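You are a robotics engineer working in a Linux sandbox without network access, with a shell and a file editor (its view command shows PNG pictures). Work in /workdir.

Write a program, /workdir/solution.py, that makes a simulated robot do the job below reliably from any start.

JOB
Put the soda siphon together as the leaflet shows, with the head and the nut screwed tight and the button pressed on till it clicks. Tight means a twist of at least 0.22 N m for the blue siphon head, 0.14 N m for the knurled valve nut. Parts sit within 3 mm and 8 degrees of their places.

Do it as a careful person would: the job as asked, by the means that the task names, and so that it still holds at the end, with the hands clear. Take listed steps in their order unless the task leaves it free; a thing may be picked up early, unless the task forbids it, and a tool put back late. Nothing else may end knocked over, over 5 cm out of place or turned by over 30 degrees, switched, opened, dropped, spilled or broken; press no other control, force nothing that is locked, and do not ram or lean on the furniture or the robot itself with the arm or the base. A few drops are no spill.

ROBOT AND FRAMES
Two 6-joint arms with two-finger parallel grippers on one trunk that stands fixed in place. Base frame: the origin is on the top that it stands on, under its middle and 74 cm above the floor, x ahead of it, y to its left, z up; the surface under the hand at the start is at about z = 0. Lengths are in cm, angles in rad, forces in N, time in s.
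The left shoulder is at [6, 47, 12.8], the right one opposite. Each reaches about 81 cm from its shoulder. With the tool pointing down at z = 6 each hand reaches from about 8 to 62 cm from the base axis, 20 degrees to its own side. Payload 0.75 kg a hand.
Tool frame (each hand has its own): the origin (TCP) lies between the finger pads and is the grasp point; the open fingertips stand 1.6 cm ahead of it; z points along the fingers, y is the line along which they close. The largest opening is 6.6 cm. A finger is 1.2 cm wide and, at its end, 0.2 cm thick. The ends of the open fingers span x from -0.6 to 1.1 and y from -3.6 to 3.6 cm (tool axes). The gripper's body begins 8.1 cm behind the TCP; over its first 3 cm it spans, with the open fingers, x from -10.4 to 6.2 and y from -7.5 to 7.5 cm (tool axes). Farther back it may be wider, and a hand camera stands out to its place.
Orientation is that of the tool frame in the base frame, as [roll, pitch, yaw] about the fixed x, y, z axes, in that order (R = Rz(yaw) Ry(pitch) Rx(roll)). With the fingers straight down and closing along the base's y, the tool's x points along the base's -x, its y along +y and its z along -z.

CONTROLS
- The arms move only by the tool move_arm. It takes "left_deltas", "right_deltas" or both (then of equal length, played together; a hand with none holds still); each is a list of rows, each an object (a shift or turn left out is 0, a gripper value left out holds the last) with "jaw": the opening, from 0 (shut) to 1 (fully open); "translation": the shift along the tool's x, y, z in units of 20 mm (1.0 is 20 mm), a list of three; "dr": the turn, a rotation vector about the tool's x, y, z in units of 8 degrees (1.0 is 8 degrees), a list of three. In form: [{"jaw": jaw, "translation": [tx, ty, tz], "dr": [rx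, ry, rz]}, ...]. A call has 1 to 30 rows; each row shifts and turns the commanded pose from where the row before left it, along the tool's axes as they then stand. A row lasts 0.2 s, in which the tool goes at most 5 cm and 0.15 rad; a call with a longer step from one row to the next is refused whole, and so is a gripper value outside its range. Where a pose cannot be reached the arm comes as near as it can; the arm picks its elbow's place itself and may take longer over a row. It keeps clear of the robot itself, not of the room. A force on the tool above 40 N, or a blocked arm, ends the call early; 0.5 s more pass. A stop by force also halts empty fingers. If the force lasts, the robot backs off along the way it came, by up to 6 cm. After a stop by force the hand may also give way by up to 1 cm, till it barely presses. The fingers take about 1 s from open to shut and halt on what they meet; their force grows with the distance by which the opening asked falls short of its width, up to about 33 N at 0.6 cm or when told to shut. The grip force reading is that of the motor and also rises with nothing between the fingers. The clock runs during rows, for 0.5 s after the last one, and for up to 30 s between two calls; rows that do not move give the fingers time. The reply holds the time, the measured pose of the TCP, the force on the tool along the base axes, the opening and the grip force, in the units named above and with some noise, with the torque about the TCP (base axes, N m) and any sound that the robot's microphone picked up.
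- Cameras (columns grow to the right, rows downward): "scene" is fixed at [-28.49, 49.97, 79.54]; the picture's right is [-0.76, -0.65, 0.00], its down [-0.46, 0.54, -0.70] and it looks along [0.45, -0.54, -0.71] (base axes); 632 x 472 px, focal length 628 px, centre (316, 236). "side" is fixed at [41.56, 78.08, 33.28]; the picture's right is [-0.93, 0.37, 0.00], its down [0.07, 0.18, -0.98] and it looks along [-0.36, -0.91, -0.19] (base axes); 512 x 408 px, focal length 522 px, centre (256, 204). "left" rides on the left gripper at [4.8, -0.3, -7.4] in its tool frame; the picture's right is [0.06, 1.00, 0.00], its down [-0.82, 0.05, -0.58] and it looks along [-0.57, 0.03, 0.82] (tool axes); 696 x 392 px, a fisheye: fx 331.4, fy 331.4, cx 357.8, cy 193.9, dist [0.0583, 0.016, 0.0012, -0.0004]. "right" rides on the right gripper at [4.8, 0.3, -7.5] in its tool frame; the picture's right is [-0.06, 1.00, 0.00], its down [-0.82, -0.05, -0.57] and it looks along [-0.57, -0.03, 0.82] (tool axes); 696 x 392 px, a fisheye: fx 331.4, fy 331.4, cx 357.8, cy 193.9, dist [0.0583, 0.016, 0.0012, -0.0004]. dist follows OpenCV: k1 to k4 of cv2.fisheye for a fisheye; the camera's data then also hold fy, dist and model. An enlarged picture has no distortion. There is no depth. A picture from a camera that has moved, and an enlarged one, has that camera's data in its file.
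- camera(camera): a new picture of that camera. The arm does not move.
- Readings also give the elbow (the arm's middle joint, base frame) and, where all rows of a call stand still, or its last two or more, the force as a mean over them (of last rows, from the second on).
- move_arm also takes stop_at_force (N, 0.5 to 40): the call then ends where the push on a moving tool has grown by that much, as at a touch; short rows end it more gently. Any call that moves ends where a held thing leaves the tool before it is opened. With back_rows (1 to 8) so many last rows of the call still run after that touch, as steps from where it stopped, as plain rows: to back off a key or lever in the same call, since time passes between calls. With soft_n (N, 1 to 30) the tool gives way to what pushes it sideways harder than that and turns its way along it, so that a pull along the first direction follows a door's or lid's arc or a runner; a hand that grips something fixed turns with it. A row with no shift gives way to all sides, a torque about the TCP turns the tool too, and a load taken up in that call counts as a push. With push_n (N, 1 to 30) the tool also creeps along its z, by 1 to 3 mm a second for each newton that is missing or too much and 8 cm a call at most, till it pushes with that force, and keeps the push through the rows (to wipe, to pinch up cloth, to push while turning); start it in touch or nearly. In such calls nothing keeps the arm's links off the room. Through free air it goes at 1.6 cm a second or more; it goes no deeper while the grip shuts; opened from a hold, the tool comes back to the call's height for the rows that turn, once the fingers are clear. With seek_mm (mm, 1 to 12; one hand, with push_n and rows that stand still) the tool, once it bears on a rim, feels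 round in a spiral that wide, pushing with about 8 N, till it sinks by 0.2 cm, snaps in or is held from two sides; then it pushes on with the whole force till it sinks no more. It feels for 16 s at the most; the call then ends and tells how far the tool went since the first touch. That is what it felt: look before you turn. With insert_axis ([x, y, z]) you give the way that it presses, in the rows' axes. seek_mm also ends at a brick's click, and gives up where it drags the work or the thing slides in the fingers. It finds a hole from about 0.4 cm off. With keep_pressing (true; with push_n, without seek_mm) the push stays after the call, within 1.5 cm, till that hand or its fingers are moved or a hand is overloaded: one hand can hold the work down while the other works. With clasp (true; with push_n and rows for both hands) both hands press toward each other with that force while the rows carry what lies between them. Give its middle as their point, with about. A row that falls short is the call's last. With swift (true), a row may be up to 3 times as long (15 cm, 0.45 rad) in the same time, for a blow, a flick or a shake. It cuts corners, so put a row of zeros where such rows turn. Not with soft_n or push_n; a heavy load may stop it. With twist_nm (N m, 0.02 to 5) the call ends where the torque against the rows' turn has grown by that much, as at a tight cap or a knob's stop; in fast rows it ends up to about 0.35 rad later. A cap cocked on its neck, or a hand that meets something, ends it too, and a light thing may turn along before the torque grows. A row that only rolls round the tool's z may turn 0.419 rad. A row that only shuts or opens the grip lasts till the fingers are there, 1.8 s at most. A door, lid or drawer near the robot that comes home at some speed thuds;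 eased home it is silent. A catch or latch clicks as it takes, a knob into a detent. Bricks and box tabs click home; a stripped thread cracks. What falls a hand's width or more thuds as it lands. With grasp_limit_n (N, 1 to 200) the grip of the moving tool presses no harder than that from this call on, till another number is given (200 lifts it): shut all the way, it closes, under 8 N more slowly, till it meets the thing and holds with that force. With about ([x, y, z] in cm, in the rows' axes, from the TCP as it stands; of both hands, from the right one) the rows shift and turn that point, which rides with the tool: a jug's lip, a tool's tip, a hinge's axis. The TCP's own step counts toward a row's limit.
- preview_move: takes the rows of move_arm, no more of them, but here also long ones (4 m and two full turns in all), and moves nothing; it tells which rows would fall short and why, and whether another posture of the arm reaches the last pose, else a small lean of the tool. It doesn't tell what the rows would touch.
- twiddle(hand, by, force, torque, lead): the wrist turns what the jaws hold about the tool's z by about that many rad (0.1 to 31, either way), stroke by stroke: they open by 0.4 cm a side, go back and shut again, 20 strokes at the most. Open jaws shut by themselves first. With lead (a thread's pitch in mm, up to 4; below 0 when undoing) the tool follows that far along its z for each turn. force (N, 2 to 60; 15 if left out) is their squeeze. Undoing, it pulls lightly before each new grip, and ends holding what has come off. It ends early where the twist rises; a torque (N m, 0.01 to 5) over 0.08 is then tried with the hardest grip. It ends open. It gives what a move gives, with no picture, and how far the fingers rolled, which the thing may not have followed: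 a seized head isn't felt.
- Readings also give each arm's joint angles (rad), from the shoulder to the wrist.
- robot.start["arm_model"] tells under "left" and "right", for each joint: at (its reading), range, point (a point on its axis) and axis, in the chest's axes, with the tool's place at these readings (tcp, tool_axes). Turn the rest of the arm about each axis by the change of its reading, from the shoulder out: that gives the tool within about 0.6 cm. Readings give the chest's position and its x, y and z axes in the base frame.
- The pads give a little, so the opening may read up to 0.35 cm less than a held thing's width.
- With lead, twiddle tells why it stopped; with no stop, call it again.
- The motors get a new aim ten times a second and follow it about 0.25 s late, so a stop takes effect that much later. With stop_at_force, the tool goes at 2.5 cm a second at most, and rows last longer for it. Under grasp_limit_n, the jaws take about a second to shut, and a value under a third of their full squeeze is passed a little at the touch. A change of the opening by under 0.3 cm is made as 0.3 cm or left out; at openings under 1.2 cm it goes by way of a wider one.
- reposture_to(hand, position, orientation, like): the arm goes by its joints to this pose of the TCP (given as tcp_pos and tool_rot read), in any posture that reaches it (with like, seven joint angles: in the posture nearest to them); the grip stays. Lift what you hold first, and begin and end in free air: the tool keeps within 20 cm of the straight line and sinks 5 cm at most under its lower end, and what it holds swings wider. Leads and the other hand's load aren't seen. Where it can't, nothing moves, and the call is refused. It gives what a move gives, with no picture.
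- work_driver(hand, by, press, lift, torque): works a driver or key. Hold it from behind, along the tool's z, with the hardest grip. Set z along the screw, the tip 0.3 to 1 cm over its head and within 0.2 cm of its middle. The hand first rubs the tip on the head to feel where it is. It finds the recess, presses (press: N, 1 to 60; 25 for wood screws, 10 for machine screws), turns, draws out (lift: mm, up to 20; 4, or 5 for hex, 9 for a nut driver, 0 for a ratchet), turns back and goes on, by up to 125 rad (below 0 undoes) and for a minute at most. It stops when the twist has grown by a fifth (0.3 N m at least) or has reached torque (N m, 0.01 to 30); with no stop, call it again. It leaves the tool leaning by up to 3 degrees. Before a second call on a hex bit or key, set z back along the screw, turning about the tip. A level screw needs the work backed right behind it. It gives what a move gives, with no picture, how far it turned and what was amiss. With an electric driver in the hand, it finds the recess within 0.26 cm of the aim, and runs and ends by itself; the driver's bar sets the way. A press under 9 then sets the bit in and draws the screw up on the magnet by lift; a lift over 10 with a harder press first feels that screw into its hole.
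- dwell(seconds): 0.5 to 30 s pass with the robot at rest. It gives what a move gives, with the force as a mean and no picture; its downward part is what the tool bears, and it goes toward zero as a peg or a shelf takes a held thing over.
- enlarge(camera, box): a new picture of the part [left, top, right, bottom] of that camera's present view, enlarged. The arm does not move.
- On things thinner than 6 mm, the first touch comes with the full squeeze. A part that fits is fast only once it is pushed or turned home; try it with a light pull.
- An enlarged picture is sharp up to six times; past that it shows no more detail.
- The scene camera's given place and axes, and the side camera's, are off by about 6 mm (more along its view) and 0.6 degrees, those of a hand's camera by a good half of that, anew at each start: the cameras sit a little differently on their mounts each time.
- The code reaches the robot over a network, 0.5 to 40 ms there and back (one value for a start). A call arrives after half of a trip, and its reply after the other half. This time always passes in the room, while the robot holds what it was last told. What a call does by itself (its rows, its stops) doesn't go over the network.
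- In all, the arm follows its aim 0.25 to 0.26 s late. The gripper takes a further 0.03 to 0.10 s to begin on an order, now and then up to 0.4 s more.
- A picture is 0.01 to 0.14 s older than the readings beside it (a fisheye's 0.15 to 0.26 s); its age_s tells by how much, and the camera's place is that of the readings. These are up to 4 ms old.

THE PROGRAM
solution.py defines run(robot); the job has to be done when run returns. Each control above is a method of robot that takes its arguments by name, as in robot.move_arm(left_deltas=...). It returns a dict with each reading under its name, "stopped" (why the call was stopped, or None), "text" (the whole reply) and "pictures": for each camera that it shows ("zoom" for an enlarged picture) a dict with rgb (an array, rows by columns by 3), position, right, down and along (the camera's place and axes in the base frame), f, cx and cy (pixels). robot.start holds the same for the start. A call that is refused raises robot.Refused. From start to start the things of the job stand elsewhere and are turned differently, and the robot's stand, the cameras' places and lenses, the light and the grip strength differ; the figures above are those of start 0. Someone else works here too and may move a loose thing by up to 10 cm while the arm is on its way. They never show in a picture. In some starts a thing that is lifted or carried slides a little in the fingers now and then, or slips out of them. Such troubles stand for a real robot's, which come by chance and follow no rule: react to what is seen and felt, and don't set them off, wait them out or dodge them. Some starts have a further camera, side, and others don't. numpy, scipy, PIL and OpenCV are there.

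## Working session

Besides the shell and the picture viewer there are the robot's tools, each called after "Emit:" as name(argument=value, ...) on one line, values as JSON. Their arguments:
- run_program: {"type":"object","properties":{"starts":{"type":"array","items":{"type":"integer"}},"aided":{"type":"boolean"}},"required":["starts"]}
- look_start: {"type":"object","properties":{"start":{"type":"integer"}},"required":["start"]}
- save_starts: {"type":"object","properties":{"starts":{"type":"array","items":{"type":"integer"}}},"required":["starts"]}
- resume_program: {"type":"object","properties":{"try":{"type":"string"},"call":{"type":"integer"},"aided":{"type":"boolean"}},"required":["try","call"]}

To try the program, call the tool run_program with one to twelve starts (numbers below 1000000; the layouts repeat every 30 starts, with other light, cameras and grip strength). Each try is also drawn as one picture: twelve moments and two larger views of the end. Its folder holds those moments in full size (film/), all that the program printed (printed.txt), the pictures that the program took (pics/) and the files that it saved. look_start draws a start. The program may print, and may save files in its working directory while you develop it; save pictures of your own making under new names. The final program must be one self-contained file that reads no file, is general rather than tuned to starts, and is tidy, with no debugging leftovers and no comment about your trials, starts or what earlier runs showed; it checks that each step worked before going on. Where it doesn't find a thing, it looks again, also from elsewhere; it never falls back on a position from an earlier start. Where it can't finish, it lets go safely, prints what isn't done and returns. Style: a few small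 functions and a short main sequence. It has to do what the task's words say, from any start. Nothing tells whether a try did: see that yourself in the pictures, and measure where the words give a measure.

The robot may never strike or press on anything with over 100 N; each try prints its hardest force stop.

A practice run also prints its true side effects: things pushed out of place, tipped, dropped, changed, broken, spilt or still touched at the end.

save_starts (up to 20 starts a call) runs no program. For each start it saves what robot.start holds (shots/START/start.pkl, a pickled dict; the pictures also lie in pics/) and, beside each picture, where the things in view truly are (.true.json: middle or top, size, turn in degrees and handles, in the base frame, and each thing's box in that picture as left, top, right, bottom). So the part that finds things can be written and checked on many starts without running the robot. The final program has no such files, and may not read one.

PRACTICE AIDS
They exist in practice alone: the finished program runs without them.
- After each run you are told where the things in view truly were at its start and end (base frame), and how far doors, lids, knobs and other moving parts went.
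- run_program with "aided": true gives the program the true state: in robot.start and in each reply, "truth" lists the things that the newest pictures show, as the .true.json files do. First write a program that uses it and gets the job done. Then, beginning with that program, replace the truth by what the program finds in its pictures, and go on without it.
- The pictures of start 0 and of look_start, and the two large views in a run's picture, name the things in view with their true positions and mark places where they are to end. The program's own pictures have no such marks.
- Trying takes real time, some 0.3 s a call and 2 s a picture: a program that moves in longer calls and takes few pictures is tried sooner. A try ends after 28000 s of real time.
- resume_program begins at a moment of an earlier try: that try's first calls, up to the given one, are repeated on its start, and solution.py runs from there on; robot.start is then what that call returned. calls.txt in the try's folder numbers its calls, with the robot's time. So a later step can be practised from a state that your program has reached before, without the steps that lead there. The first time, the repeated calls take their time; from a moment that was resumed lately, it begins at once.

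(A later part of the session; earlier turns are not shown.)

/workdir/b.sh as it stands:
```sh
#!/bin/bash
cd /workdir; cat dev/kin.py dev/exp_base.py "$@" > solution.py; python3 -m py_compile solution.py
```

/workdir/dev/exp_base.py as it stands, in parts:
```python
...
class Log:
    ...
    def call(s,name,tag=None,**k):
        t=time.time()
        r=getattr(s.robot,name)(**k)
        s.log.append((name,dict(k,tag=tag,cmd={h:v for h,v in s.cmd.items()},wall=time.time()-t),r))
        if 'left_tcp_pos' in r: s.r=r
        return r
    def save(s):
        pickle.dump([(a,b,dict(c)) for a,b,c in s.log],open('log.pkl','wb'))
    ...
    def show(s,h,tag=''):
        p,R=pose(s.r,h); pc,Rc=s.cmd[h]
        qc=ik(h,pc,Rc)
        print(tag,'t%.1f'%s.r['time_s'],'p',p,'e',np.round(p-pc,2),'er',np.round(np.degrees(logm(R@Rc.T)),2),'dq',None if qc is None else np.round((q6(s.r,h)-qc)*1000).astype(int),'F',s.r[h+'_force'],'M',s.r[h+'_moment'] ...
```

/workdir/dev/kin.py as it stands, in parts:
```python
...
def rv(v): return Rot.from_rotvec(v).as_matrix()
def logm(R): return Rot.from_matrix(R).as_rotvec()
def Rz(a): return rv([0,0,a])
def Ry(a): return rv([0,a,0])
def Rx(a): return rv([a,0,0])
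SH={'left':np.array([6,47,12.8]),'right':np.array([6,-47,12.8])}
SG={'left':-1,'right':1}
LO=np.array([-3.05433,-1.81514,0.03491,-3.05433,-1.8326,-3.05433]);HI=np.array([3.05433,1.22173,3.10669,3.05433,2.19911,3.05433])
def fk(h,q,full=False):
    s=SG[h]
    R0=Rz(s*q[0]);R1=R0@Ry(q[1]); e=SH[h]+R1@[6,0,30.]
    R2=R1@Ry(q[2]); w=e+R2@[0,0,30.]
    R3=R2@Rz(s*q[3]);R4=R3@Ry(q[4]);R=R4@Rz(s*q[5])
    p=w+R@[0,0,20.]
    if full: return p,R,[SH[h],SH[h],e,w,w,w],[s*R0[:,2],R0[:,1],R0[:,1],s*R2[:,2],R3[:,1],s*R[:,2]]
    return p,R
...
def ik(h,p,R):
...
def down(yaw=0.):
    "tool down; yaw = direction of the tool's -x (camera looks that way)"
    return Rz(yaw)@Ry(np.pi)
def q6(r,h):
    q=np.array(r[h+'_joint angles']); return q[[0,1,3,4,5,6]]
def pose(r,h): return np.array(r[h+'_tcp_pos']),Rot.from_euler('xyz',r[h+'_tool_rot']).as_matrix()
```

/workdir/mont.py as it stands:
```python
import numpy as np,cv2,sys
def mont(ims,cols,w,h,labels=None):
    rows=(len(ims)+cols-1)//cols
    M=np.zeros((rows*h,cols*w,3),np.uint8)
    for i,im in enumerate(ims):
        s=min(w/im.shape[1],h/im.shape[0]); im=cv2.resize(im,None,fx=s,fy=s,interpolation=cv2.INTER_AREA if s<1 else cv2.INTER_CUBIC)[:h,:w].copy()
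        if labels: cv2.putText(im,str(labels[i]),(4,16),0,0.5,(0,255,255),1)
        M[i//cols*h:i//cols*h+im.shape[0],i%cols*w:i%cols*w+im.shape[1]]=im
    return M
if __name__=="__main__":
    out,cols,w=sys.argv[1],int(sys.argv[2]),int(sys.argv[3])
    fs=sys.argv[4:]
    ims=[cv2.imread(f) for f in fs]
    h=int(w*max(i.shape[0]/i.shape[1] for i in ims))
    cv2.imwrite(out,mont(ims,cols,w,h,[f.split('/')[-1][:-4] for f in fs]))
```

Emit:
run_program(starts=[10], aided=true)

```text
start 10: the program ran to its end; ended at 34 s after 44 calls; force stops 0; side effects: none; picture: runs/005_start10/film.png
truly, at the start (base frame, cm): steel siphon bottle middle [10.3, -12.1, 8.8], turned 137.0 degrees; dip tube middle [21.0, 22.2, 9.2], turned -90.0 degrees; red neck seal middle [10.7, 18.5, 0.5], turned 39.0 degrees; brass valve pin middle [21.0, 15.8, 6.4], turned -90.0 degrees; blue siphon head middle [15.9, -30.5, 1.6], turned -61.0 degrees; knurled valve nut middle [24.0, 0.0, 0.9], turned -95.0 degrees; red thumb button middle [28.0, -14.3, 0.8], turned 72.0 degrees
truly, at the end (base frame, cm): steel siphon bottle middle [10.3, -12.1, 8.8], turned 137.0 degrees; dip tube middle [21.0, 22.2, 9.2], turned -90.0 degrees; red neck seal middle [10.7, 18.5, 0.5], turned 39.0 degrees; brass valve pin middle [21.0, 15.8, 6.4], turned -90.0 degrees; blue siphon head middle [15.9, -30.5, 1.6], turned -61.0 degrees; knurled valve nut middle [24.0, 0.0, 0.9], turned -95.0 degrees; red thumb button middle [28.0, -14.3, 0.8], turned 72.0 degrees; leaflet middle [44.2, 5.2, 13.3], turned -89.0 degrees
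 [29.28 24.81 27.87] e [-0.12  0.21 -0.13] er [0.5  0.1  0.02] dq [ 0 -1  8 -3  2  1] F [-8.6, 9.5, -9.6] M [-0.14, -0.02, -0.02] o 6.6 0.1
ax1 -1 t24.6 p [29.24 24.67 27.82] e [-0.16  0.27 -0.18] er [0.58 0.19 0.02] dq [ 0 -4 11 -3  1 -2] F [-9.1, 10.0, -9.6] M [-0.04, 0.07, -0.04] o 6.6 0.0
ax2 1 t25.3 p [29.31 24.58 27.99] e [-0.09  0.18 -0.21] er [0.43 0.01 0.02] dq [ 0 -2 11 -3 -1  0] F [-8.5, 10.0, -11.4] M [-0.29, -0.24, -0.08] o 6.6 0.0
ax2 1 t26.0 p [29.35 24.52 28.27] e [-0.05  0.12 -0.13] er [ 0.39 -0.03  0.02] dq [ 2 -1  6 -3 -1  0] F [-8.8, 10.3, -11.4] M [-0.29, -0.21, -0.05] o 6.6 0.0
ax2 1 t26.7 p [29.31 24.54 28.42] e [-0.09  0.14 -0.18] er [ 0.39 -0.03  0.02] dq [ 2 -2  9 -5 -3  2] F [-8.8, 10.1, -11.5] M [-0.28, -0.23, -0.07] o 6.6 0.1
ax2 1 t27.4 p [29.29 24.55 28.64] e [-0.11  0.15 -0.16] er [ 0.39 -0.03  0.02] dq [ 2 -4 10 -5 -1  2] F [-8.8, 9.4, -10.4] M [-0.28, -0.19, -0.05] o 6.6 0.1
ax2 1 t28.1 p [29.3  24.53 28.8 ] e [-0.1   0.13 -0.2 ] er [ 0.39 -0.03  0.02] dq [ 2 -2 10 -5 -3  2] F [-9.4, 10.8, -11.2] M [-0.29, -0.23, -0.07] o 6.6 0.1
ax2 -1 t28.8 p [29.29 24.54 28.81] e [-0.11  0.14  0.01] er [0.43 0.01 0.02] dq [ 2 -1  2 -5  6  2] F [-2.6, 2.1, 0.7] M [0.18, 0.2, 0.01] o 6.6 0.0
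ax2 -1 t29.5 p [29.34 24.48 28.8 ] e [-0.06  0.08  0.2 ] er [ 0.32 -0.12  0.02] dq [ 2  1 -6 -5  9  2] F [1.1, -0.8, 5.7] M [0.21, 0.28, -0.02] o 6.6 0.1
ax2 -1 t30.2 p [29.4  24.43 28.66] e [-0.    0.03  0.26] er [ 0.17 -0.29  0.02] dq [ 2  2 -9 -5  8  2] F [3.4, -3.1, 7.7] M [0.23, 0.27, -0.03] o 6.6 0.1
ax2 -1 t31.0 p [29.44 24.39 28.44] e [ 0.04 -0.01  0.24] er [ 0.17 -0.29  0.02] dq [  2   3 -10  -5   8   2] F [2.5, -2.4, 8.0] M [0.23, 0.28, 0.01] o 6.6 0.0
ax2 -1 t31.7 p [29.44 24.37 28.19] e [ 0.04 -0.03  0.19] er [ 0.25 -0.21  0.02] dq [  2   4 -11  -5   7   2] F [3.5, -2.7, 7.8] M [0.21, 0.24, -0.02] o 6.6 0.1
ax2 -1 t32.4 p [29.48 24.35 27.95] e [ 0.08 -0.05  0.15] er [ 0.25 -0.21  0.02] dq [  2   5 -11  -5   7   2] F [3.1, -3.1, 8.7] M [0.19, 0.27, -0.04] o 6.6 0.1
ax2 -1 t33.1 p [29.45 24.36 27.69] e [ 0.05 -0.04  0.09] er [ 0.39 -0.03  0.02] dq [  2   6 -10  -5   7   2] F [4.4, -4.3, 7.4] M [0.2, 0.29, -0.04] o 6.6 0.1
ax2 -1 t33.8 p [29.47 24.36 27.46] e [ 0.07 -0.04  0.06] er [ 0.39 -0.03  0.02] dq [  2   7 -11  -5   7   2] F [5.5, -4.5, 7.7] M [0.18, 0.28, -0.05] o 6.6 0.1
left hand would fall short: row 1 (row 1: joint 5 at its end (1 is at the shoulder); short by 14.4 cm and 0.0 rad; no clear posture reaches the last pose from here)
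```

```bash
cd /workdir; head -c 5200 runs/005_start10/printed.txt; ls -la runs/005_start10 | head -12; ls runs/005_start10/pics | wc -l; head -5 runs/005_start10/calls.txt | cut -c1-200
```

```text
start t0.0 p [30.05 47.03 32.58] e [0. 0. 0.] er [0. 0. 0.] dq [ 0  2 -2  0  2 -1] F [-0.1, -0.5, -0.3] M [-0.01, 0.01, 0.0] o 6.6 0.0
zero t0.8 p [30.04 47.04 32.58] e [-0.01  0.01  0.  ] er [0. 0. 0.] dq [ 0  2 -2 -1  2 -1] F [-1.8, 0.1, -1.2] M [-0.11, 0.11, -0.05] o 6.6 0.0
zero t1.5 p [30.04 47.04 32.58] e [-0.01  0.01  0.  ] er [ 0.11 -0.   -0.  ] dq [ 0  2 -2 -1  2 -1] F [-1.9, 0.7, 0.1] M [-0.13, 0.08, -0.05] o 6.6 0.1
time_s: 1.5
left_tcp_pos: [30.04, 47.04, 32.58]
left_tool_rot: [3.138, -0.007, 3.14]
left_force: [-1.9, 0.7, 0.1]
left_mean force: [-1.49, 0.97, -0.66]
left_moment: [-0.13, 0.08, -0.05]
left_opening: 6.6
left_gripper_force: 0.1
left_joint angles: [0.0, -0.335, 0.0, 1.585, -0.003, 1.901, -0.003]
left_elbow: [1.7, 47.0, 43.1]
right_tcp_pos: [27.59, -43.1, 34.38]
right_tool_rot: [-3.138, -0.007, 3.136]
right_force: [-0.3, -1.4, -0.7]
right_mean force: [0.34, -1.35, -0.63]
right_moment: [0.04, 0.02, 0.04]
right_opening: 6.6
right_gripper_force: 0.0
right_joint angles: [0.182, -0.38, 0.0, 1.559, -0.003, 1.97, 0.185]
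right_elbow: [0.51, -48.02, 42.91]
left joints allow a turn about the tool's z of: [2.967, -2.967]
chest position: [-0.01, 0.0, 12.81]
chest axes: [[1.0, 0.0, 0.0], [0.0, 1.0, 0.0], [0.0, 0.0, 1.0]]
[] 0.4289586544036865
go t4.4 p [29.73 25.32 27.88] e [-0.27  0.32 -0.12] er [0.6  0.4  0.54] dq [ 0 -5 11 -3  7  9] F [-9.4, 9.5, -9.4] M [0.22, 0.32, 0.04] o 6.6 0.0
hold t6.1 p [29.76 25.25 27.9 ] e [-0.24  0.25 -0.1 ] er [0.53 0.31 0.37] dq [ 2 -4  9 -3  7  9] F [-8.0, 8.4, -7.4] M [0.14, 0.3, 0.01] o 6.6 0.1
ax0 1 t6.8 p [29.88 25.13 27.85] e [-0.32  0.13 -0.15] er [0.53 0.31 0.31] dq [ 6 -3  9 -3  7  9] F [-10.2, 8.5, -9.0] M [0.16, 0.32, 0.06] o 6.6 0.1
ax0 1 t7.5 p [30.1  25.08 27.9 ] e [-0.3   0.08 -0.1 ] er [0.49 0.26 0.08] dq [ 6 -3  6 -3  6  6] F [-10.5, 8.5, -9.0] M [-0.02, 0.07, 0.04] o 6.6 0.0
ax0 1 t8.2 p [30.25 25.13 27.88] e [-0.35  0.13 -0.12] er [0.49 0.26 0.08] dq [ 7 -5  9 -3  6  7] F [-10.1, 7.7, -9.8] M [0.05, 0.17, 0.02] o 6.6 0.0
ax0 1 t8.9 p [30.47 25.12 27.95] e [-0.33  0.12 -0.05] er [0.42 0.17 0.08] dq [ 7 -6  8 -3  5  7] F [-11.1, 8.8, -10.0] M [-0.1, 0.01, 0.01] o 6.6 0.1
ax0 1 t9.6 p [30.61 25.12 27.86] e [-0.39  0.12 -0.14] er [0.49 0.26 0.08] dq [ 6 -6 12 -3  5  8] F [-11.2, 8.0, -9.5] M [0.01, 0.11, 0.03] o 6.6 0.0
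ax0 -1 t10.3 p [30.66 25.1  27.91] e [-0.14  0.1  -0.09] er [0.42 0.17 0.08] dq [ 2  1  3 -3  5  4] F [-3.7, 3.7, -2.3] M [0.06, 0.18, -0.01] o 6.6 0.0
ax0 -1 t11.1 p [30.64 25.08 27.91] e [ 0.04  0.08 -0.09] er [0.42 0.17 0.08] dq [ 0  6 -3 -3  6  0] F [0.0, 0.9, 1.1] M [0.07, 0.19, -0.03] o 6.6 0.1
ax0 -1 t11.8 p [30.55 24.97 27.91] e [ 0.15 -0.03 -0.09] er [0.42 0.17 0.02] dq [ 1 11 -6 -3  6 -1] F [7.2, -5.5, 7.6] M [0.1, 0.22, -0.01] o 6.6 0.0
ax0 -1 t12.5 p [30.42 24.89 27.82] e [ 0.22 -0.11 -0.18] er [0.53 0.31 0.02] dq [  0  16 -11  -3   5   0] F [8.0, -6.5, 8.7] M [0.02, 0.11, -0.06] o 6.6 0.1
ax0 -1 t13.2 p [30.25 24.89 27.6 ] e [ 0.25 -0.11 -0.4 ] er [0.87 0.54 0.08] dq [ 0 21 -7 -3  5  0] F [10.4, -7.5, 9.4] M [0.21, 0.31, -0.03] o 6.6 0.0
ax0 -1 t13.9 p [30.14 24.85 27.44] e [ 0.34 -0.15 -0.56] er [0.98 0.75 0.14] dq [-1 24 -8 -3  6 -1] F [10.4, -9.6, 7.4] M [0.1, 0.18, -0.02] o 6.6 0.0
ax0 -1 t14.6 p [29.95 24.77 27.41] e [ 0.35 -0.23 -0.59] er [1.09 0.8  0.08] dq [ 0 27 -9 -3  6  2] F [13.7, -10.1, 8.2] M [0.09, 0.14, -0.08] o 6.6 0.1
ax0 -1 t15.3 p [29.77 24.79 27.41] e [ 0.37 -0.21 -0.59] er [1.17 0.89 0.08] dq [-1 29 -9 -3  7 -1] F [12.0, -11.3, 9.4] M [0.15, 0.28, -0.05] o 6.6 0.0
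ax1 1 t16.0 p [29.67 24.87 27.39] e [ 0.27 -0.33 -0.61] er [1.09 0.8  0.08] dq [ 4 26 -7 -3  5  4] F [11.0, -11.7, 9.4] M [0.2, 0.3, -0.01] o 6.6 0.1
ax1 1 t16.7 p [29.61 25.   27.39] e [ 0.21 -0.4  -0.61] er [1.09 0.8  0.19] dq [  7  29 -10  -3   5   9] F [10.3, -12.0, 8.2] M [0.21, 0.3, 0.06] o 6.6 0.0
ax1 1 t17.4 p [29.59 25.26 27.44] e [ 0.19 -0.34 -0.56] er [1.09 0.8  0.19] dq [ 6 26 -8 -3  6  8] F [11.1, -10.9, 9.2] M [0.13, 0.21, 0.01] o 6.6 0.1
ax1 1 t18.2 p [29.63 25.42 27.45] e [ 0.23 -0.38 -0.55] er [1.09 0.8  0.08] dq [  6  28 -11  -3   6   8] F [10.6, -11.8, 8.7] M [0.07, 0.15, -0.01] o 6.6 0.0
ax1 1 t18.9 p [29.62 25.62 27.47] e [ 0.22 -0.38 -0.53] er [1.09 0.8  0.08] dq [  7  28 -10  -3   6   7] F [10.3, -10.3, 8.6] M [0.15, 0.18, 0.05] o 6.6 0.1
ax1 -1 t19.6 p [29.63 25.62 27.44] e [ 0.23 -0.18 -0.56] er [1.09 0.8  0.08] dq [ 2 22 -4 -3  4  2] F [11.2, -9.1, 8.2] M [0.22, 0.3, -0.03] o 6.6 0.0
ax1 -1 t20.3 p [29.52 25.52 27.45] e [ 0.12 -0.08 -0.55] er [1.02 0.72 0.13] dq [ 1 17  1 -3  4  1] F [1.6, 0.2, -2.6] M [0.02, 0.07, -0.01] o 6.6 0.1
ax1 -1 t21.0 p [29.45 25.43 27.43] e [ 0.05  0.03 -0.57] er [1.02 0.72 0.13] dq [ 2 13  6 -3  3  2] F [0.8, 0.4, -2.6] M [0.19, 0.24, -0.04] o 6.6 0.1
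ax1 -1 t21.7 p [29.36 25.33 27.45] e [-0.04  0.13 -0.55] er [1.02 0.72 0.13] dq [ 0  8  9 -3  3  1] F [-2.9, 4.5, -6.3] M [0.15, 0.2, -0.04] o 6.6 0.0
ax1 -1 t22.4 p [29.31 25.21 27.56] e [-0.09  0.21 -0.44] er [0.87 0.54 0.08] dq [-1  4 10 -3  3 -1] F [-6.0, 7.3, -8.7] M [0.04, 0.1, -0.06] o 6.6 0.1
ax1 -1 t23.1 p [29.33 25.02 27.81] e [-0.07  0.22 -0.19] er [0.53 0.23 0.08] dq [-2 -1  8 -3  2 -1] F [-8.5, 9.0, -10.3] M [-0.08, -0.02, -total 4388
drwxr-xr-x 4 agent agent    4096 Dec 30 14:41 .
drwxr-xr-x 5 agent agent    4096 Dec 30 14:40 ..
-rw-r--r-- 1 agent agent     822 Jan  1  1970 calls.txt
drwxr-xr-x 2 agent agent    4096 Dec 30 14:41 film
-rw-r--r-- 1 agent agent 1151335 Jan  1  1970 film.png
-rw-r--r-- 1 agent agent 3304606 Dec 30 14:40 log.pkl
drwxr-xr-x 2 agent agent    4096 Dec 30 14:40 pics
-rw-r--r-- 1 agent agent    7730 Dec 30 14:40 printed.txt
-rw-r--r-- 1 agent agent    3976 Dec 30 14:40 solution.py
8
1 0.8 s move_arm
2 1.5 s move_arm
3 4.4 s move_arm
4 6.1 s move_arm
5 6.8 s move_arm
```

```bash
cd /workdir; cat >> dev/exp_base.py <<'E'
    def goq(s,h,p,R,jaw=None,tag=None):
        "joint-space path"
        qa=ik(h,*s.cmd[h]); qb=ik(h,p,R)
        assert qb is not None and (qb>LO).all() and (qb<HI).all(),(p,qb)
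        n=int(max(2,np.ceil(np.abs(qb-qa).sum()/0.13),np.ceil(np.linalg.norm(s.cmd[h][0]-p)/2.5)))
        rows=[];p0,R0=s.cmd[h]
        for i in range(1,n+1):
            p1,R1=fk(h,qa+(qb-qa)*i/n)
            row={'translation':list(map(float,R0.T@(p1-p0)/2)),'dr':list(map(float,np.degrees(logm(R0.T@R1))/8))}
            if jaw is not None: row['jaw']=jaw
            rows.append(row);p0,R0=p1,R1
        rows+=[{'translation':[0,0,0]}]*2
        s.cmd[h]=(p0,R0)
        for i in range(0,len(rows),30):
            r=s.call('move_arm',tag=tag,**{h+'_deltas':rows[i:i+30]})
            if r['stopped']: print('STOPPED',r['stopped']); break
        return r
def toolR(h,p,pitch=0.,roll=0.,side=0.):
    "down in the arm's plane, tilted outward by pitch, sideways by side, rolled about its z"
    d=np.asarray(p)-SH[h]; a=np.arctan2(d[1],d[0])
    return Rz(a)@Rx(side)@Ry(np.pi-pitch)@Rz(roll)
import builtins
_out=open('out.txt','w')
def print(*a,**k): builtins.print(*a,**k,file=_out,flush=True)
E
cat > dev/e2.py <<'E'
def run(robot):
    L=Log(robot)
    try:
        rng=np.random.default_rng(1)
        for h in ('left','right'):
            s=-SG[h]; n=0
            while n<30:
                p=np.array([rng.uniform(10,27),s*rng.uniform(-3,32),rng.uniform(23,33)])
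                R=toolR(h,p,rng.uniform(-0.5,0.5),rng.uniform(-2.2,2.2),rng.uniform(-0.35,0.35))
                q=ik(h,p,R)
                if q is None or (q<LO+.1).any() or (q>HI-.1).any() or q[2]<0.5: continue
                c=p+R@[4.8,0,-7.4]; d=R@[-.57,0,.82]; g=c-d*c[2]/d[2]
                if not(0<g[0]<36 and abs(g[1])<35): continue
                L.goq(h,p,R); L.show(h); L.call('camera',tag=h,camera=h); n+=1
            L.goq(h,np.array([28,s*47,33.]),down(0))
        L.call('camera',camera='scene');L.call('camera',camera='side')
    finally: L.save()
E
./b.sh dev/e2.py
```

```text
(no output)
```

Emit:
run_program(starts=[10,9])

```text
start 10: the program ran to its end; ended at 343 s after 136 calls; force stops 0; side effects: none; picture: runs/006_start10/film.png
truly, at the start (base frame, cm): steel siphon bottle middle [10.3, -12.1, 8.8], turned 137.0 degrees; dip tube middle [21.0, 22.2, 9.2], turned -90.0 degrees; red neck seal middle [10.7, 18.5, 0.5], turned 39.0 degrees; brass valve pin middle [21.0, 15.8, 6.4], turned -90.0 degrees; blue siphon head middle [15.9, -30.5, 1.6], turned -61.0 degrees; knurled valve nut middle [24.0, 0.0, 0.9], turned -95.0 degrees; red thumb button middle [28.0, -14.3, 0.8], turned 72.0 degrees
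truly, at the end (base frame, cm): steel siphon bottle middle [6.6, -18.6, 8.8], turned 137.0 degrees; dip tube middle [21.0, 22.2, 9.2], turned -90.0 degrees; red neck seal middle [10.7, 18.5, 0.5], turned 39.0 degrees; brass valve pin middle [21.0, 15.8, 6.4], turned -90.0 degrees; blue siphon head middle [15.9, -30.5, 1.6], turned -61.0 degrees; knurled valve nut middle [24.0, 0.0, 0.9], turned -95.0 degrees; red thumb button middle [28.0, -14.3, 0.8], turned 72.0 degrees

start 9: the program ran to its end; ended at 341 s after 136 calls; force stops 0; side effects: none; picture: runs/006_start9/film.png
truly, at the start (base frame, cm): steel siphon bottle middle [8.9, 10.2, 8.8], turned 88.0 degrees; dip tube middle [21.0, 32.2, 9.2], turned -90.0 degrees; red neck seal middle [21.5, 18.6, 0.5], turned -153.0 degrees; brass valve pin middle [21.0, 25.8, 6.4], turned -90.0 degrees; blue siphon head middle [28.0, 9.5, 1.6], turned -85.0 degrees; knurled valve nut middle [18.6, 5.7, 0.9], turned 35.0 degrees; red thumb button middle [15.7, -4.1, 0.8], turned 11.0 degrees
truly, at the end (base frame, cm): steel siphon bottle middle [8.9, 10.2, 8.8], turned 88.0 degrees; dip tube middle [21.0, 32.2, 9.2], turned -90.0 degrees; red neck seal middle [21.5, 18.6, 0.5], turned -153.0 degrees; brass valve pin middle [21.0, 25.8, 6.4], turned -90.0 degrees; blue siphon head middle [28.0, 9.5, 1.6], turned -85.0 degrees; knurled valve nut middle [18.6, 5.7, 0.9], turned 35.0 degrees; red thumb button middle [15.7, -4.1, 0.8], turned 11.0 degrees
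```

```bash
cd /workdir; ls runs/006_start9/pics | head -20 | tr '\n' ' '; python3 mont.py v/a.jpg 3 640 $(ls runs/006_start9/pics/*_left.png | sed -n '2,7p') $(ls runs/006_start9/pics/*_right.png | sed -n '2,7p')
```

```text
000_left.json 000_left.png 000_right.json 000_right.png 000_scene.json 000_scene.png 000_side.json 000_side.png 003_left.json 003_left.png 007_left.json 007_left.png 009_left.json 009_left.png 012_left.json 012_left.png 014_left.json 014_left.png 017_left.json 017_left.png 
```

View /workdir/v/a.jpg

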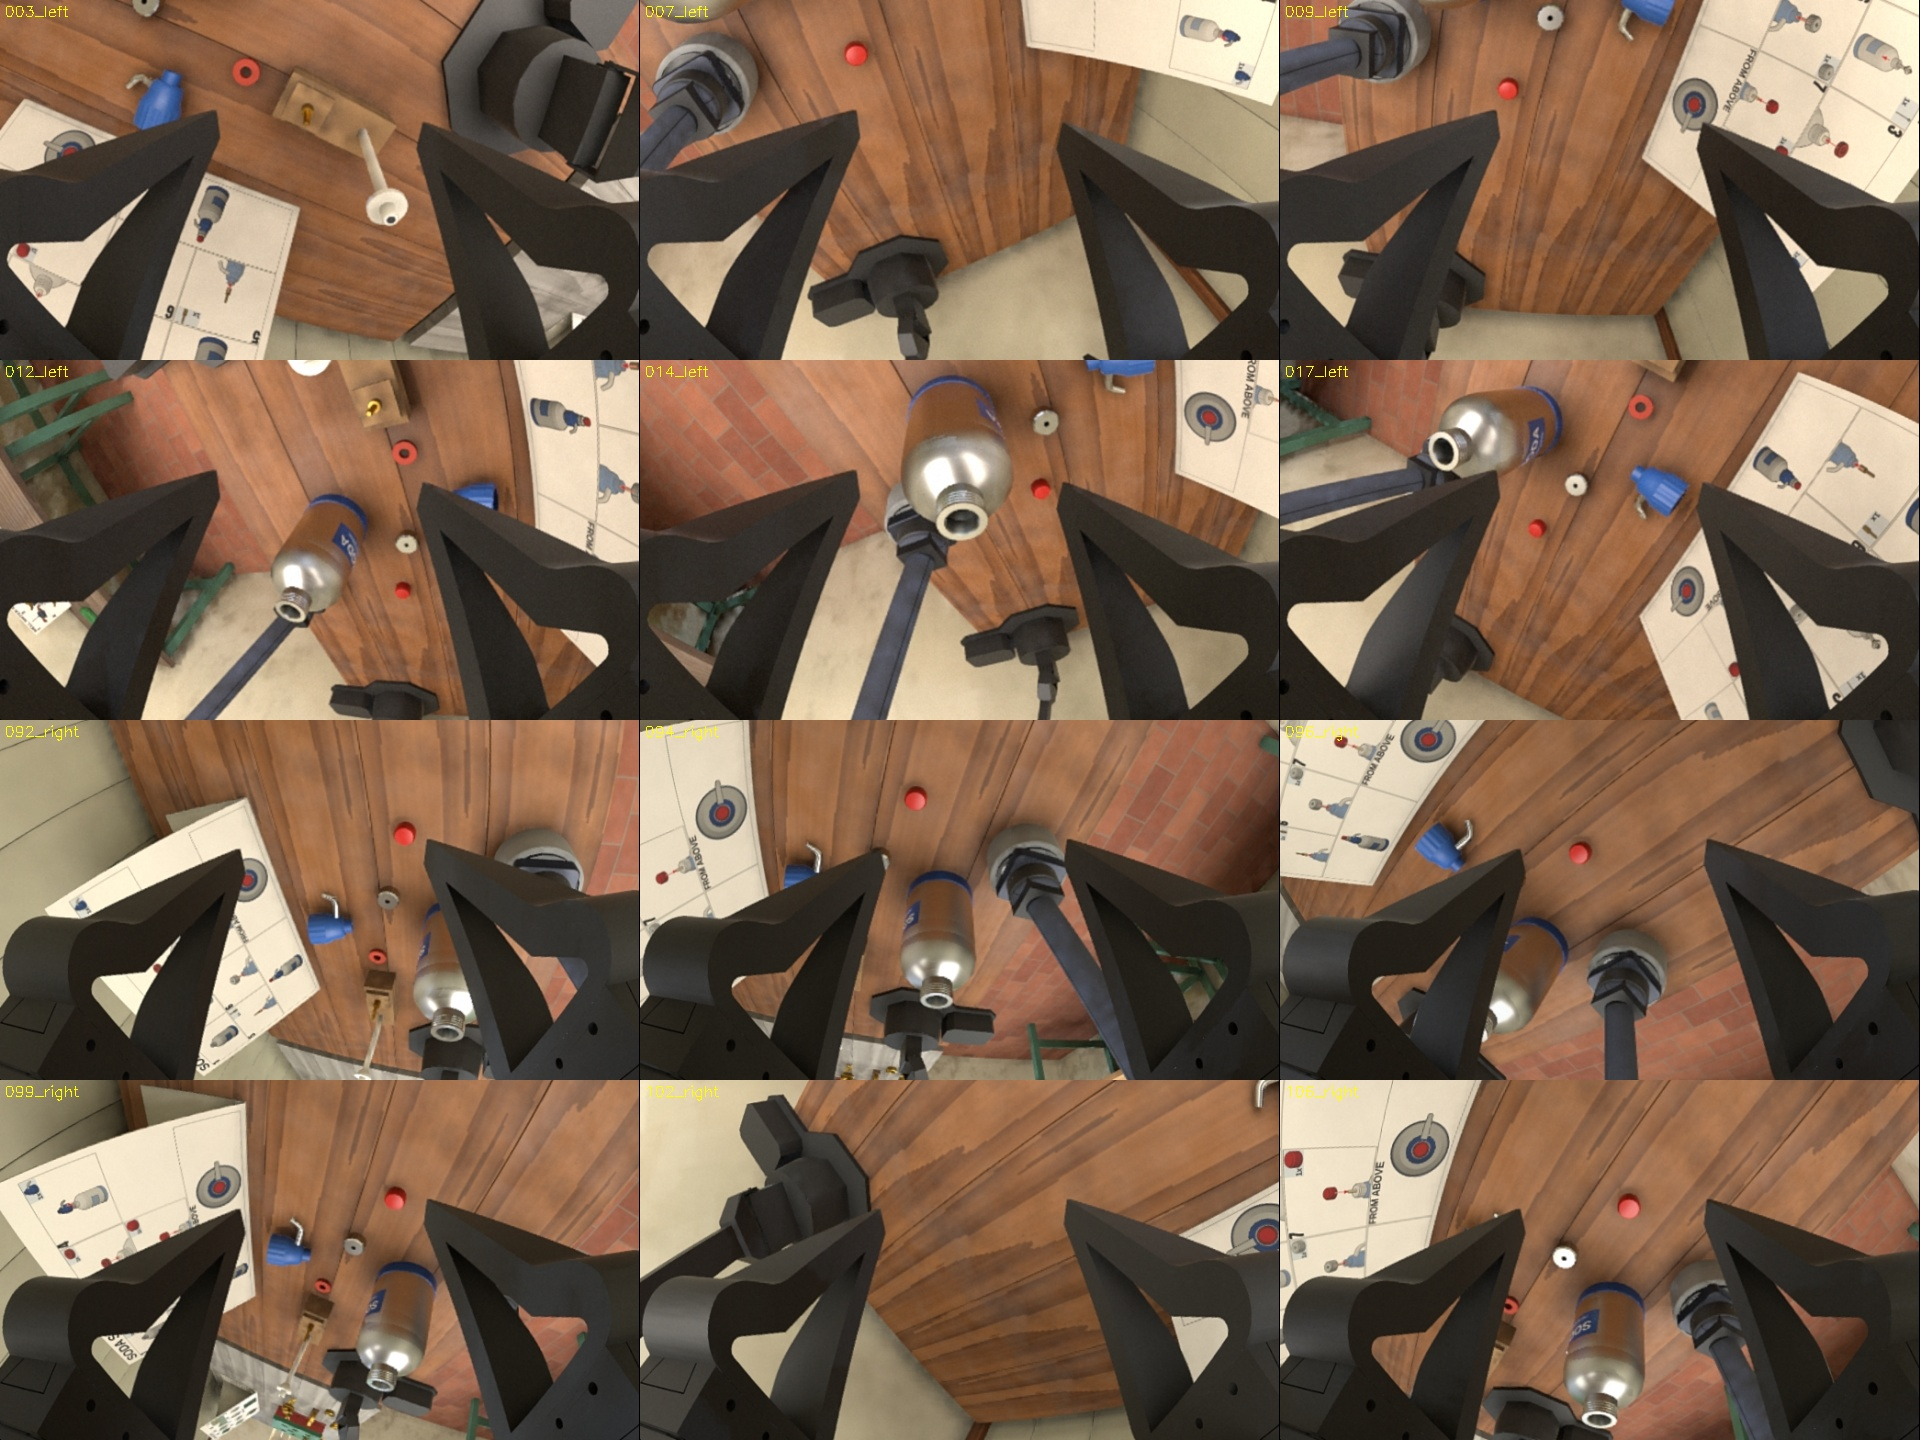

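```bash
cd /workdir; cat > dev/cam.py <<'E'
import cv2
def camR(pic): 
    M=np.array([pic['right'],pic['down'],pic['along']],float).T
    u,_,vt=np.linalg.svd(M); return u@vt
def proj_c(pic,X):
    X=np.asarray(X,float)
    if 'dist' in pic and pic.get('model')=='fisheye':
        r=np.hypot(X[...,0],X[...,1])+1e-12; t=np.arctan2(r,X[...,2]); k=pic['dist']; t2=t*t
        s=t*(1+t2*(k[0]+t2*(k[1]+t2*(k[2]+t2*k[3]))))/r
    else: s=1/np.maximum(X[...,2],1e-6)
    return np.stack([pic['cx']+pic['f']*X[...,0]*s,pic['cy']+pic.get('fy',pic['f'])*X[...,1]*s],-1)
def ray_c(pic,uv):
    uv=np.asarray(uv,float); x=(uv[...,0]-pic['cx'])/pic['f']; y=(uv[...,1]-pic['cy'])/pic.get('fy',pic['f'])
    if 'dist' in pic and pic.get('model')=='fisheye':
        d=np.hypot(x,y)+1e-12; t=d.copy(); k=pic['dist']
        for _ in range(8):
            t2=t*t; t=d/(1+t2*(k[0]+t2*(k[1]+t2*(k[2]+t2*k[3]))))
        return np.stack([x/d*np.sin(t),y/d*np.sin(t),np.cos(t)],-1)
    v=np.stack([x,y,np.ones_like(x)],-1); return v/np.linalg.norm(v,axis=-1,keepdims=True)
E
cat > ba.py <<'E'
import sys,pickle,numpy as np
exec(open('dev/kin.py').read());exec(open('dev/cam.py').read())
from scipy.optimize import least_squares
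from scipy.sparse import lil_matrix
run=sys.argv[1]
log=pickle.load(open(run+'/log.pkl','rb'))
V=[];last=None
for n,k,r in log:
    if 'left_tcp_pos' in r: last=r
    if n=='camera' and k['camera'] in SH:
        h=k['camera'];p=r['pictures'][h]
        V.append(dict(h=h,pic=p,R=camR(p),c=np.array(p['position']),q=q6(last,h),tool=pose(last,h),cmd=k['cmd'][h],F=last[h+'_force'],M=last[h+'_moment']))
S=10;X0,Y0=-15,-55
gx,gy=np.meshgrid(X0+np.arange(700)/S,Y0+np.arange(1100)/S)
G=np.stack([gx,gy,0*gx],-1)
sift=cv2.SIFT_create(4000,contrastThreshold=0.01)
masks={}
for h in SH:
    st=np.array([v['pic']['rgb'].max(2) for v in V if v['h']==h]); m=(np.percentile(st,85,axis=0)<105).astype(np.uint8)
    masks[h]=1-cv2.dilate(m,np.ones((11,11)))
def rect(v):
    uv=proj_c(v['pic'],(G-v['c'])@v['R']).astype(np.float32)
    im=cv2.remap(v['pic']['rgb'],uv[...,0],uv[...,1],cv2.INTER_CUBIC)
    m=cv2.remap(masks[v['h']],uv[...,0],uv[...,1],cv2.INTER_NEAREST)
    d=G-v['c']; m=m*(np.linalg.norm(d,axis=-1)<2.0*v['c'][2])
    hsv=cv2.cvtColor(im,cv2.COLOR_RGB2HSV); wood=((hsv[...,0]<18)&(hsv[...,0]>5)&(hsv[...,1]>90)).astype(np.uint8)
    m=cv2.erode(m*cv2.morphologyEx(wood,cv2.MORPH_CLOSE,np.ones((5,5))),np.ones((15,15)))
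    g=np.log(im.astype(np.float32).sum(2)+10); g=cv2.GaussianBlur(g,(0,0),1.2)-cv2.GaussianBlur(g,(0,0),12)
    return im,g,m
for it in range(3):
    for v in V: v['im'],v['g'],v['m']=rect(v)
    obs=[]
    for i,v in enumerate(V):
        if it==0:
            kp,de=sift.detectAndCompute(np.clip(128+700*v['g'],0,255).astype(np.uint8),v['m']); v['kp']=np.array([k.pt for k in kp]);v['de']=de
    for i,a in enumerate(V):
        if it>0: cs=cv2.goodFeaturesToTrack(cv2.GaussianBlur(a['g'],(0,0),1.5),120,0.03,20,mask=cv2.erode(a['m'],np.ones((25,25))),blockSize=15)
        for j,b in enumerate(V):
            if j<=i or (a['m']&b['m']).sum()<15000: continue
            if it==0:
                if a['de'] is None or b['de'] is None: continue
                ms=[m[0] for m in cv2.BFMatcher().knnMatch(a['de'],b['de'],k=2) if len(m)==2 and m[0].distance<.8*m[1].distance]
                pa=a['kp'][[m.queryIdx for m in ms]];pb=b['kp'][[m.trainIdx for m in ms]]
                if len(ms)<8: continue
                ok=np.linalg.norm(pa-pb,axis=1)<80; pa,pb=pa[ok],pb[ok]
                if len(pa)<8: continue
                H,inl=cv2.findHomography(pa,pb,cv2.RANSAC,3)
                if H is None or inl.sum()<10: continue
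                pa,pb=pa[inl[:,0]>0][:40],pb[inl[:,0]>0][:40]
            else:
                pa=[];pb=[]
                for x,y in ([] if cs is None else cs[:,0].astype(int)):
                    if not(30<x<670 and 30<y<1070) or not b['m'][y-14:y+15,x-14:x+15].all(): continue
                    c=cv2.matchTemplate(b['g'][y-26:y+27,x-26:x+27],a['g'][y-18:y+19,x-18:x+19],cv2.TM_CCOEFF_NORMED)
                    _,mx,_,(u,w)=cv2.minMaxLoc(c)
                    if mx<.8 or not(0<u<16 and 0<w<16): continue
                    Hs=np.array([[c[w,u-1]-2*mx+c[w,u+1],(c[w+1,u+1]+c[w-1,u-1]-c[w+1,u-1]-c[w-1,u+1])/4],[0,c[w-1,u]-2*mx+c[w+1,u]]]);Hs[1,0]=Hs[0,1]
                    if np.linalg.eigvalsh(Hs)[1]>-0.004: continue
                    d=-np.linalg.solve(Hs,[(c[w,u+1]-c[w,u-1])/2,(c[w+1,u]-c[w-1,u])/2])
                    pa.append([x,y]);pb.append([x+u-8+d[0],y+w-8+d[1]])
                if len(pa)<3: continue
                pa=np.array(pa,float);pb=np.array(pb)
            w=lambda p:np.c_[X0+p[:,0]/S,Y0+p[:,1]/S,0*p[:,0]]
            obs+=[(i,j,x,y) for x,y in zip((w(pa)-a['c'])@a['R'],(w(pb)-b['c'])@b['R'])]
    I=np.array([o[0] for o in obs]);J=np.array([o[1] for o in obs]);A=np.array([o[2] for o in obs]);B=np.array([o[3] for o in obs])
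    R0=np.array([camR(v['pic']) for v in V]);c0=np.array([v['pic']['position'] for v in V])
    def res(x):
        x=x.reshape(-1,6);R=Rot.from_rotvec(x[:,3:]/30).as_matrix()@R0;c=c0+x[:,:3]
        def hit(I,A):
            d=np.einsum('nij,nj->ni',R[I],A); return (c[I]-d*(c[I,2]/d[:,2])[:,None])[:,:2]
        sc=c[:,2].mean()/c0[:,2].mean()
        return np.r_[((hit(I,A)-hit(J,B))/.05/sc).ravel(),(x*[1,1,1,.3,.3,.3]).ravel()*.3]
    sp=lil_matrix((2*len(I)+6*len(V),6*len(V)))
    x=np.array([np.r_[v['c']-c,30*logm(v['R']@R.T)] for v,c,R in zip(V,c0,R0)]).ravel()
    for _ in range(8):
        r=res(x);Jm=np.array([(res(x+1e-4*e)-r)/1e-4 for e in np.eye(len(x))]).T
        w=np.ones(len(r));n=2*len(I);w[:n]=np.repeat(1/(1+(r[:n].reshape(-1,2)**2).sum(1)/(4 if _>2 or it else 400)),2)
        x=x-np.linalg.solve(Jm.T@(Jm*w[:,None]),Jm.T@(w*r))
    r=res(x);print(it,len(obs),np.median(np.abs(r[:n]))*.5,'mm')
    for k,(v,xx) in enumerate(zip(V,x.reshape(-1,6))):
        v['c']=c0[k]+xx[:3];v['R']=rv(xx[3:]/30)@R0[k];v['n']=int((I==k).sum()+(J==k).sum())
for v in V:
    Rr=camR(v['pic']);p,Rt=v['tool'];dR=v['R']@Rr.T
    tcp=v['c']+dR@(p-v['pic']['position'])
    if len(sys.argv)>2: print(v['h'][0],v['n'],np.round(v['q'],1),'tcp err',np.round(tcp-p,2),'rot(tool)',np.round(np.degrees(Rt.T@logm(dR)),1))
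pickle.dump([{k:v[k] for k in ('h','pic','R','c','q','tool','cmd','n','F','M')} for v in V],open(run+'/ba.pkl','wb'))
acc=sum(v['im']*v['m'][...,None].astype(float) for v in V)/(sum(v['m'].astype(float) for v in V)[...,None]+1e-6)
cv2.imwrite('v/a.jpg',acc[...,::-1].transpose(1,0,2))
E
time python3 ba.py runs/006_start9 v
```

```text
0 39457 0.4792688944314456 mm
1 13149 0.18133845069858667 mm
2 13009 0.1839033456090653 mm
l 13 [ 1.1 -0.3  1.8  0.1  1.7  1.6] tcp err [ 0.06 -0.75  0.07] rot(tool) [0.1 0.  0. ]
l 931 [ 1.4  0.3  1.1 -0.3  1.6 -0.4] tcp err [-0.34 -0.32 -0.13] rot(tool) [-0.2 -1.5  0.6]
l 967 [ 1.3  0.4  0.8 -0.2  2.  -0.1] tcp err [-0.11 -0.11 -0.34] rot(tool) [ 0.1 -1.5  0.7]
l 79 [ 0.7 -0.1  1.5  0.2  2.  -1.3] tcp err [ 0.15 -0.8  -0.41] rot(tool) [-0.6  0.2  0.9]
l 426 [ 1.3 -0.4  1.8  0.   1.5 -0.7] tcp err [-0.13 -0.52 -0.25] rot(tool) [-0.4 -1.2  0.9]
l 375 [ 0.9  0.1  1.2  0.2  2.  -0.2] tcp err [ 0.1  -0.25 -0.5 ] rot(tool) [-0.2 -1.   0.8]
l 399 [ 0.9 -0.2  1.6  0.1  1.9  0.2] tcp err [ 0.35  0.04 -0.45] rot(tool) [ 0.6 -1.1  0.8]
l 86 [ 1.5  0.4  0.9 -0.1  2.   0.8] tcp err [-0.09  0.34 -0.35] rot(tool) [ 1.1 -1.   0.7]
l 170 [1.  0.1 1.5 0.2 1.6 1.1] tcp err [-0.11  0.29 -0.38] rot(tool) [ 1.1 -0.4  0.9]
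l 860 [ 0.8 -0.5  2.   0.3  1.4 -0.3] tcp err [ 0.3  -0.32 -0.18] rot(tool) [ 0.1 -1.1  0.9]
l 45 [ 1.1 -0.5  1.8  0.1  2.  -0.7] tcp err [ 0.16 -0.42 -0.43] rot(tool) [-0.5 -0.8  0.8]
l 14 [ 1.  -0.2  1.8  0.2  1.2  2. ] tcp err [0.86 0.02 0.3 ] rot(tool) [-1.5  1.9 -0.5]
l 841 [ 1.1  0.4  0.8 -0.1  1.9 -1.3] tcp err [-0.5  -0.54 -0.41] rot(tool) [-0.9 -0.5  0.8]
l 56 [ 1.2 -0.3  1.9  0.   1.6  0.6] tcp err [ 0.31  0.07 -0.2 ] rot(tool) [ 1.  -0.9  0.8]
l 88 [ 0.8 -0.   1.4  0.2  2.  -1.3] tcp err [-0.12 -0.58 -0.54] rot(tool) [-0.8 -0.2  0.9]
l 56 [ 1.4 -0.8  2.  -0.1  1.6 -0. ] tcp err [ 0.12 -0.34 -0.12] rot(tool) [ 0.2 -1.5  0.7]
l 342 [ 1.2 -0.2  1.8  0.3  1.4  0.8] tcp err [-0.02  0.1  -0.32] rot(tool) [ 1.  -0.6  0.9]
l 1222 [ 1.6  0.3  1.2 -0.3  1.7  0.3] tcp err [-0.2  -0.07 -0.22] rot(tool) [ 0.7 -1.5  0.6]
l 449 [ 0.6 -0.4  1.8  0.4  1.5 -2.1] tcp err [-0.1  -0.63 -0.09] rot(tool) [-0.6  0.   0.9]
l 324 [1.3 0.  1.6 0.2 1.5 1. ] tcp err [-0.15  0.21 -0.31] rot(tool) [ 1.2 -0.6  0.8]
l 27 [ 1.  -0.1  1.7  0.3  1.7  1.9] tcp err [-0.47  0.29 -0.36] rot(tool) [ 1.2 -0.   0.7]
l 366 [ 1.2 -0.2  1.7  0.4  1.3  0.6] tcp err [-0.04  0.06 -0.37] rot(tool) [ 0.9 -0.7  0.8]
l 834 [ 1.2  0.2  1.3  0.1  1.1 -1.1] tcp err [-0.54 -0.53  0.02] rot(tool) [-0.6 -1.   0.8]
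l 897 [ 1.2 -0.2  1.7  0.3  1.3  0.2] tcp err [-0.06 -0.22 -0.25] rot(tool) [ 0.6 -1.   0.8]
l 118 [0.8 0.2 1.3 0.2 2.  0. ] tcp err [-0.08 -0.05 -0.71] rot(tool) [-0.2 -1.2  0.7]
l 281 [ 1.3 -0.3  1.9 -0.4  1.3 -1. ] tcp err [-0.26 -0.68 -0.16] rot(tool) [-0.9 -1.   0.7]
l 535 [ 1.3 -0.1  1.5 -0.1  1.7  0.4] tcp err [ 0.04 -0.11 -0.35] rot(tool) [ 0.6 -1.3  0.8]
l 989 [ 1.3 -0.   1.5 -0.1  1.2 -0.6] tcp err [-0.31 -0.47  0.03] rot(tool) [-0.2 -1.4  0.7]
l 998 [ 1.4  0.2  1.1 -0.   1.8  0.1] tcp err [-0.15 -0.12 -0.39] rot(tool) [ 0.4 -1.4  0.8]
l 321 [ 1.1 -0.6  2.1  0.2  1.3 -0.2] tcp err [ 0.26 -0.28 -0.22] rot(tool) [ 0.3 -1.5  1. ]
r 187 [ 1.6 -0.1  1.6 -0.3  1.6  0.2] tcp err [ 0.07 -0.32  0.3 ] rot(tool) [ 1.3  2.3 -2.4]
r 173 [ 1.3 -0.1  1.6  0.1  1.6 -0.6] tcp err [ 0.27 -0.37  0.04] rot(tool) [-0.2  2.3 -2.4]
r 553 [ 1.5 -0.1  1.6 -0.3  1.6 -1. ] tcp err [ 0.32 -0.11  0.34] rot(tool) [-1.2  2.1 -2.4]
r 131 [ 1.3 -0.4  1.9 -0.2  1.3 -0.4] tcp err [-0.   -0.38  0.02] rot(tool) [ 0.1  2.6 -2.8]
r 864 [1.1 0.4 1.  0.2 2.1 1.8] tcp err [-0.4   0.19  0.54] rot(tool) [ 1.5 -0.7 -2.1]
r 133 [ 1.2  0.1  1.4 -0.1  1.6 -0.9] tcp err [ 0.22 -0.28  0.24] rot(tool) [-1.   2.2 -2.3]
r 252 [ 1.6  0.1  1.5 -0.3  1.6  0.3] tcp err [ 0.13 -0.26  0.45] rot(tool) [ 1.5  2.  -2.5]
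r 288 [ 1.5 -0.4  1.9 -0.2  1.6 -0.5] tcp err [ 0.09 -0.13  0.35] rot(tool) [-0.3  2.5 -3.1]
r 777 [1.  0.2 1.1 0.1 2.2 0.7] tcp err [-0.51 -0.14  0.48] rot(tool) [ 1.5  1.  -2.1]
r 64 [ 1.6  0.3  1.3 -0.4  1.6 -0.5] tcp err [ 0.44 -0.37  0.34] rot(tool) [-0.2  2.4 -2.4]
r 734 [ 0.9  0.1  1.4  0.1  1.8 -0. ] tcp err [-0.48 -0.36  0.31] rot(tool) [ 0.7  2.  -2.2]
r 456 [ 1.4  0.4  1.  -0.1  2.   0.5] tcp err [-0.03 -0.27  0.44] rot(tool) [ 1.5  1.6 -2.1]
r 399 [ 1.5 -0.2  1.8 -0.3  1.7 -0.4] tcp err [ 0.11 -0.1   0.46] rot(tool) [-0.1  2.5 -2.2]
r 80 [ 1.4  0.7  0.3 -0.4  2.2 -0.2] tcp err [-0.19 -0.74  0.28] rot(tool) [ 0.3  2.9 -2. ]
r 264 [ 1.3  0.5  0.7 -0.3  2.2  0. ] tcp err [-0.3  -0.18  0.48] rot(tool) [ 0.7  2.  -2.2]
r 29 [ 1.6  0.4  1.  -0.3  1.4 -1.3] tcp err [ 0.86 -0.09  0.14] rot(tool) [-2.   1.3 -2.6]
r 509 [1.3 0.1 1.3 0.1 1.9 0.1] tcp err [-0.03 -0.15  0.45] rot(tool) [ 1.1  1.9 -2.2]
r 580 [1.2 0.1 1.4 0.2 1.8 1. ] tcp err [-0.18 -0.17  0.38] rot(tool) [ 1.9  0.5 -2.2]
r 843 [ 1.1  0.1  1.2 -0.4  2.1 -1.2] tcp err [-0.38  0.08  0.5 ] rot(tool) [-1.6  1.8 -2.1]
r 485 [ 1.4  0.1  1.4 -0.   1.7  0.2] tcp err [ 0.09 -0.32  0.32] rot(tool) [ 1.3  1.9 -2.2]
r 199 [ 1.  -0.4  1.7  0.1  1.5 -0.5] tcp err [-0.42 -0.38 -0.16] rot(tool) [ 0.2  2.3 -2.5]
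r 639 [1.2 0.1 1.2 0.  2.1 0.7] tcp err [-0.47 -0.21  0.38] rot(tool) [ 1.7  1.  -2. ]
r 590 [ 1.1 -0.1  1.6 -0.1  2.  -0.6] tcp err [-0.16  0.07  0.56] rot(tool) [-0.6  2.2 -2. ]
r 530 [ 1.3 -0.1  1.5  0.2  1.7  0.6] tcp err [-0.02 -0.34  0.13] rot(tool) [ 1.8  1.1 -2.3]
r 625 [ 1.5  0.1  1.5 -0.5  2.  -0.6] tcp err [-0.01  0.15  0.68] rot(tool) [-0.8  2.4 -2.2]
r 654 [ 1.2 -0.   1.6  0.1  1.9 -0. ] tcp err [-0.01 -0.09  0.54] rot(tool) [ 0.6  2.1 -2.1]
r 198 [ 1.3 -0.2  1.8 -0.4  1.3 -0.4] tcp err [-0.15 -0.39  0.13] rot(tool) [ 0.1  2.7 -2.7]
r 462 [ 1.2  0.2  1.1 -0.3  1.6 -1.8] tcp err [ 0.06 -0.22  0.21] rot(tool) [-2.1  0.7 -2.4]
r 645 [ 1.2 -0.2  1.7 -0.3  1.8 -0.2] tcp err [-0.33 -0.21  0.41] rot(tool) [ 0.5  2.4 -2.2]
r 566 [ 1.2  0.2  1.3 -0.1  1.9  1.8] tcp err [-0.51  0.21  0.41] rot(tool) [ 1.7 -0.9 -2.2][ WARN:0@74.849] global loadsave.cpp:1063 imwrite_ Unsupported depth image for selected encoder is fallbacked to CV_8U.

real	1m15.169s
user	1m36.706s
sys	0m3.841s
```

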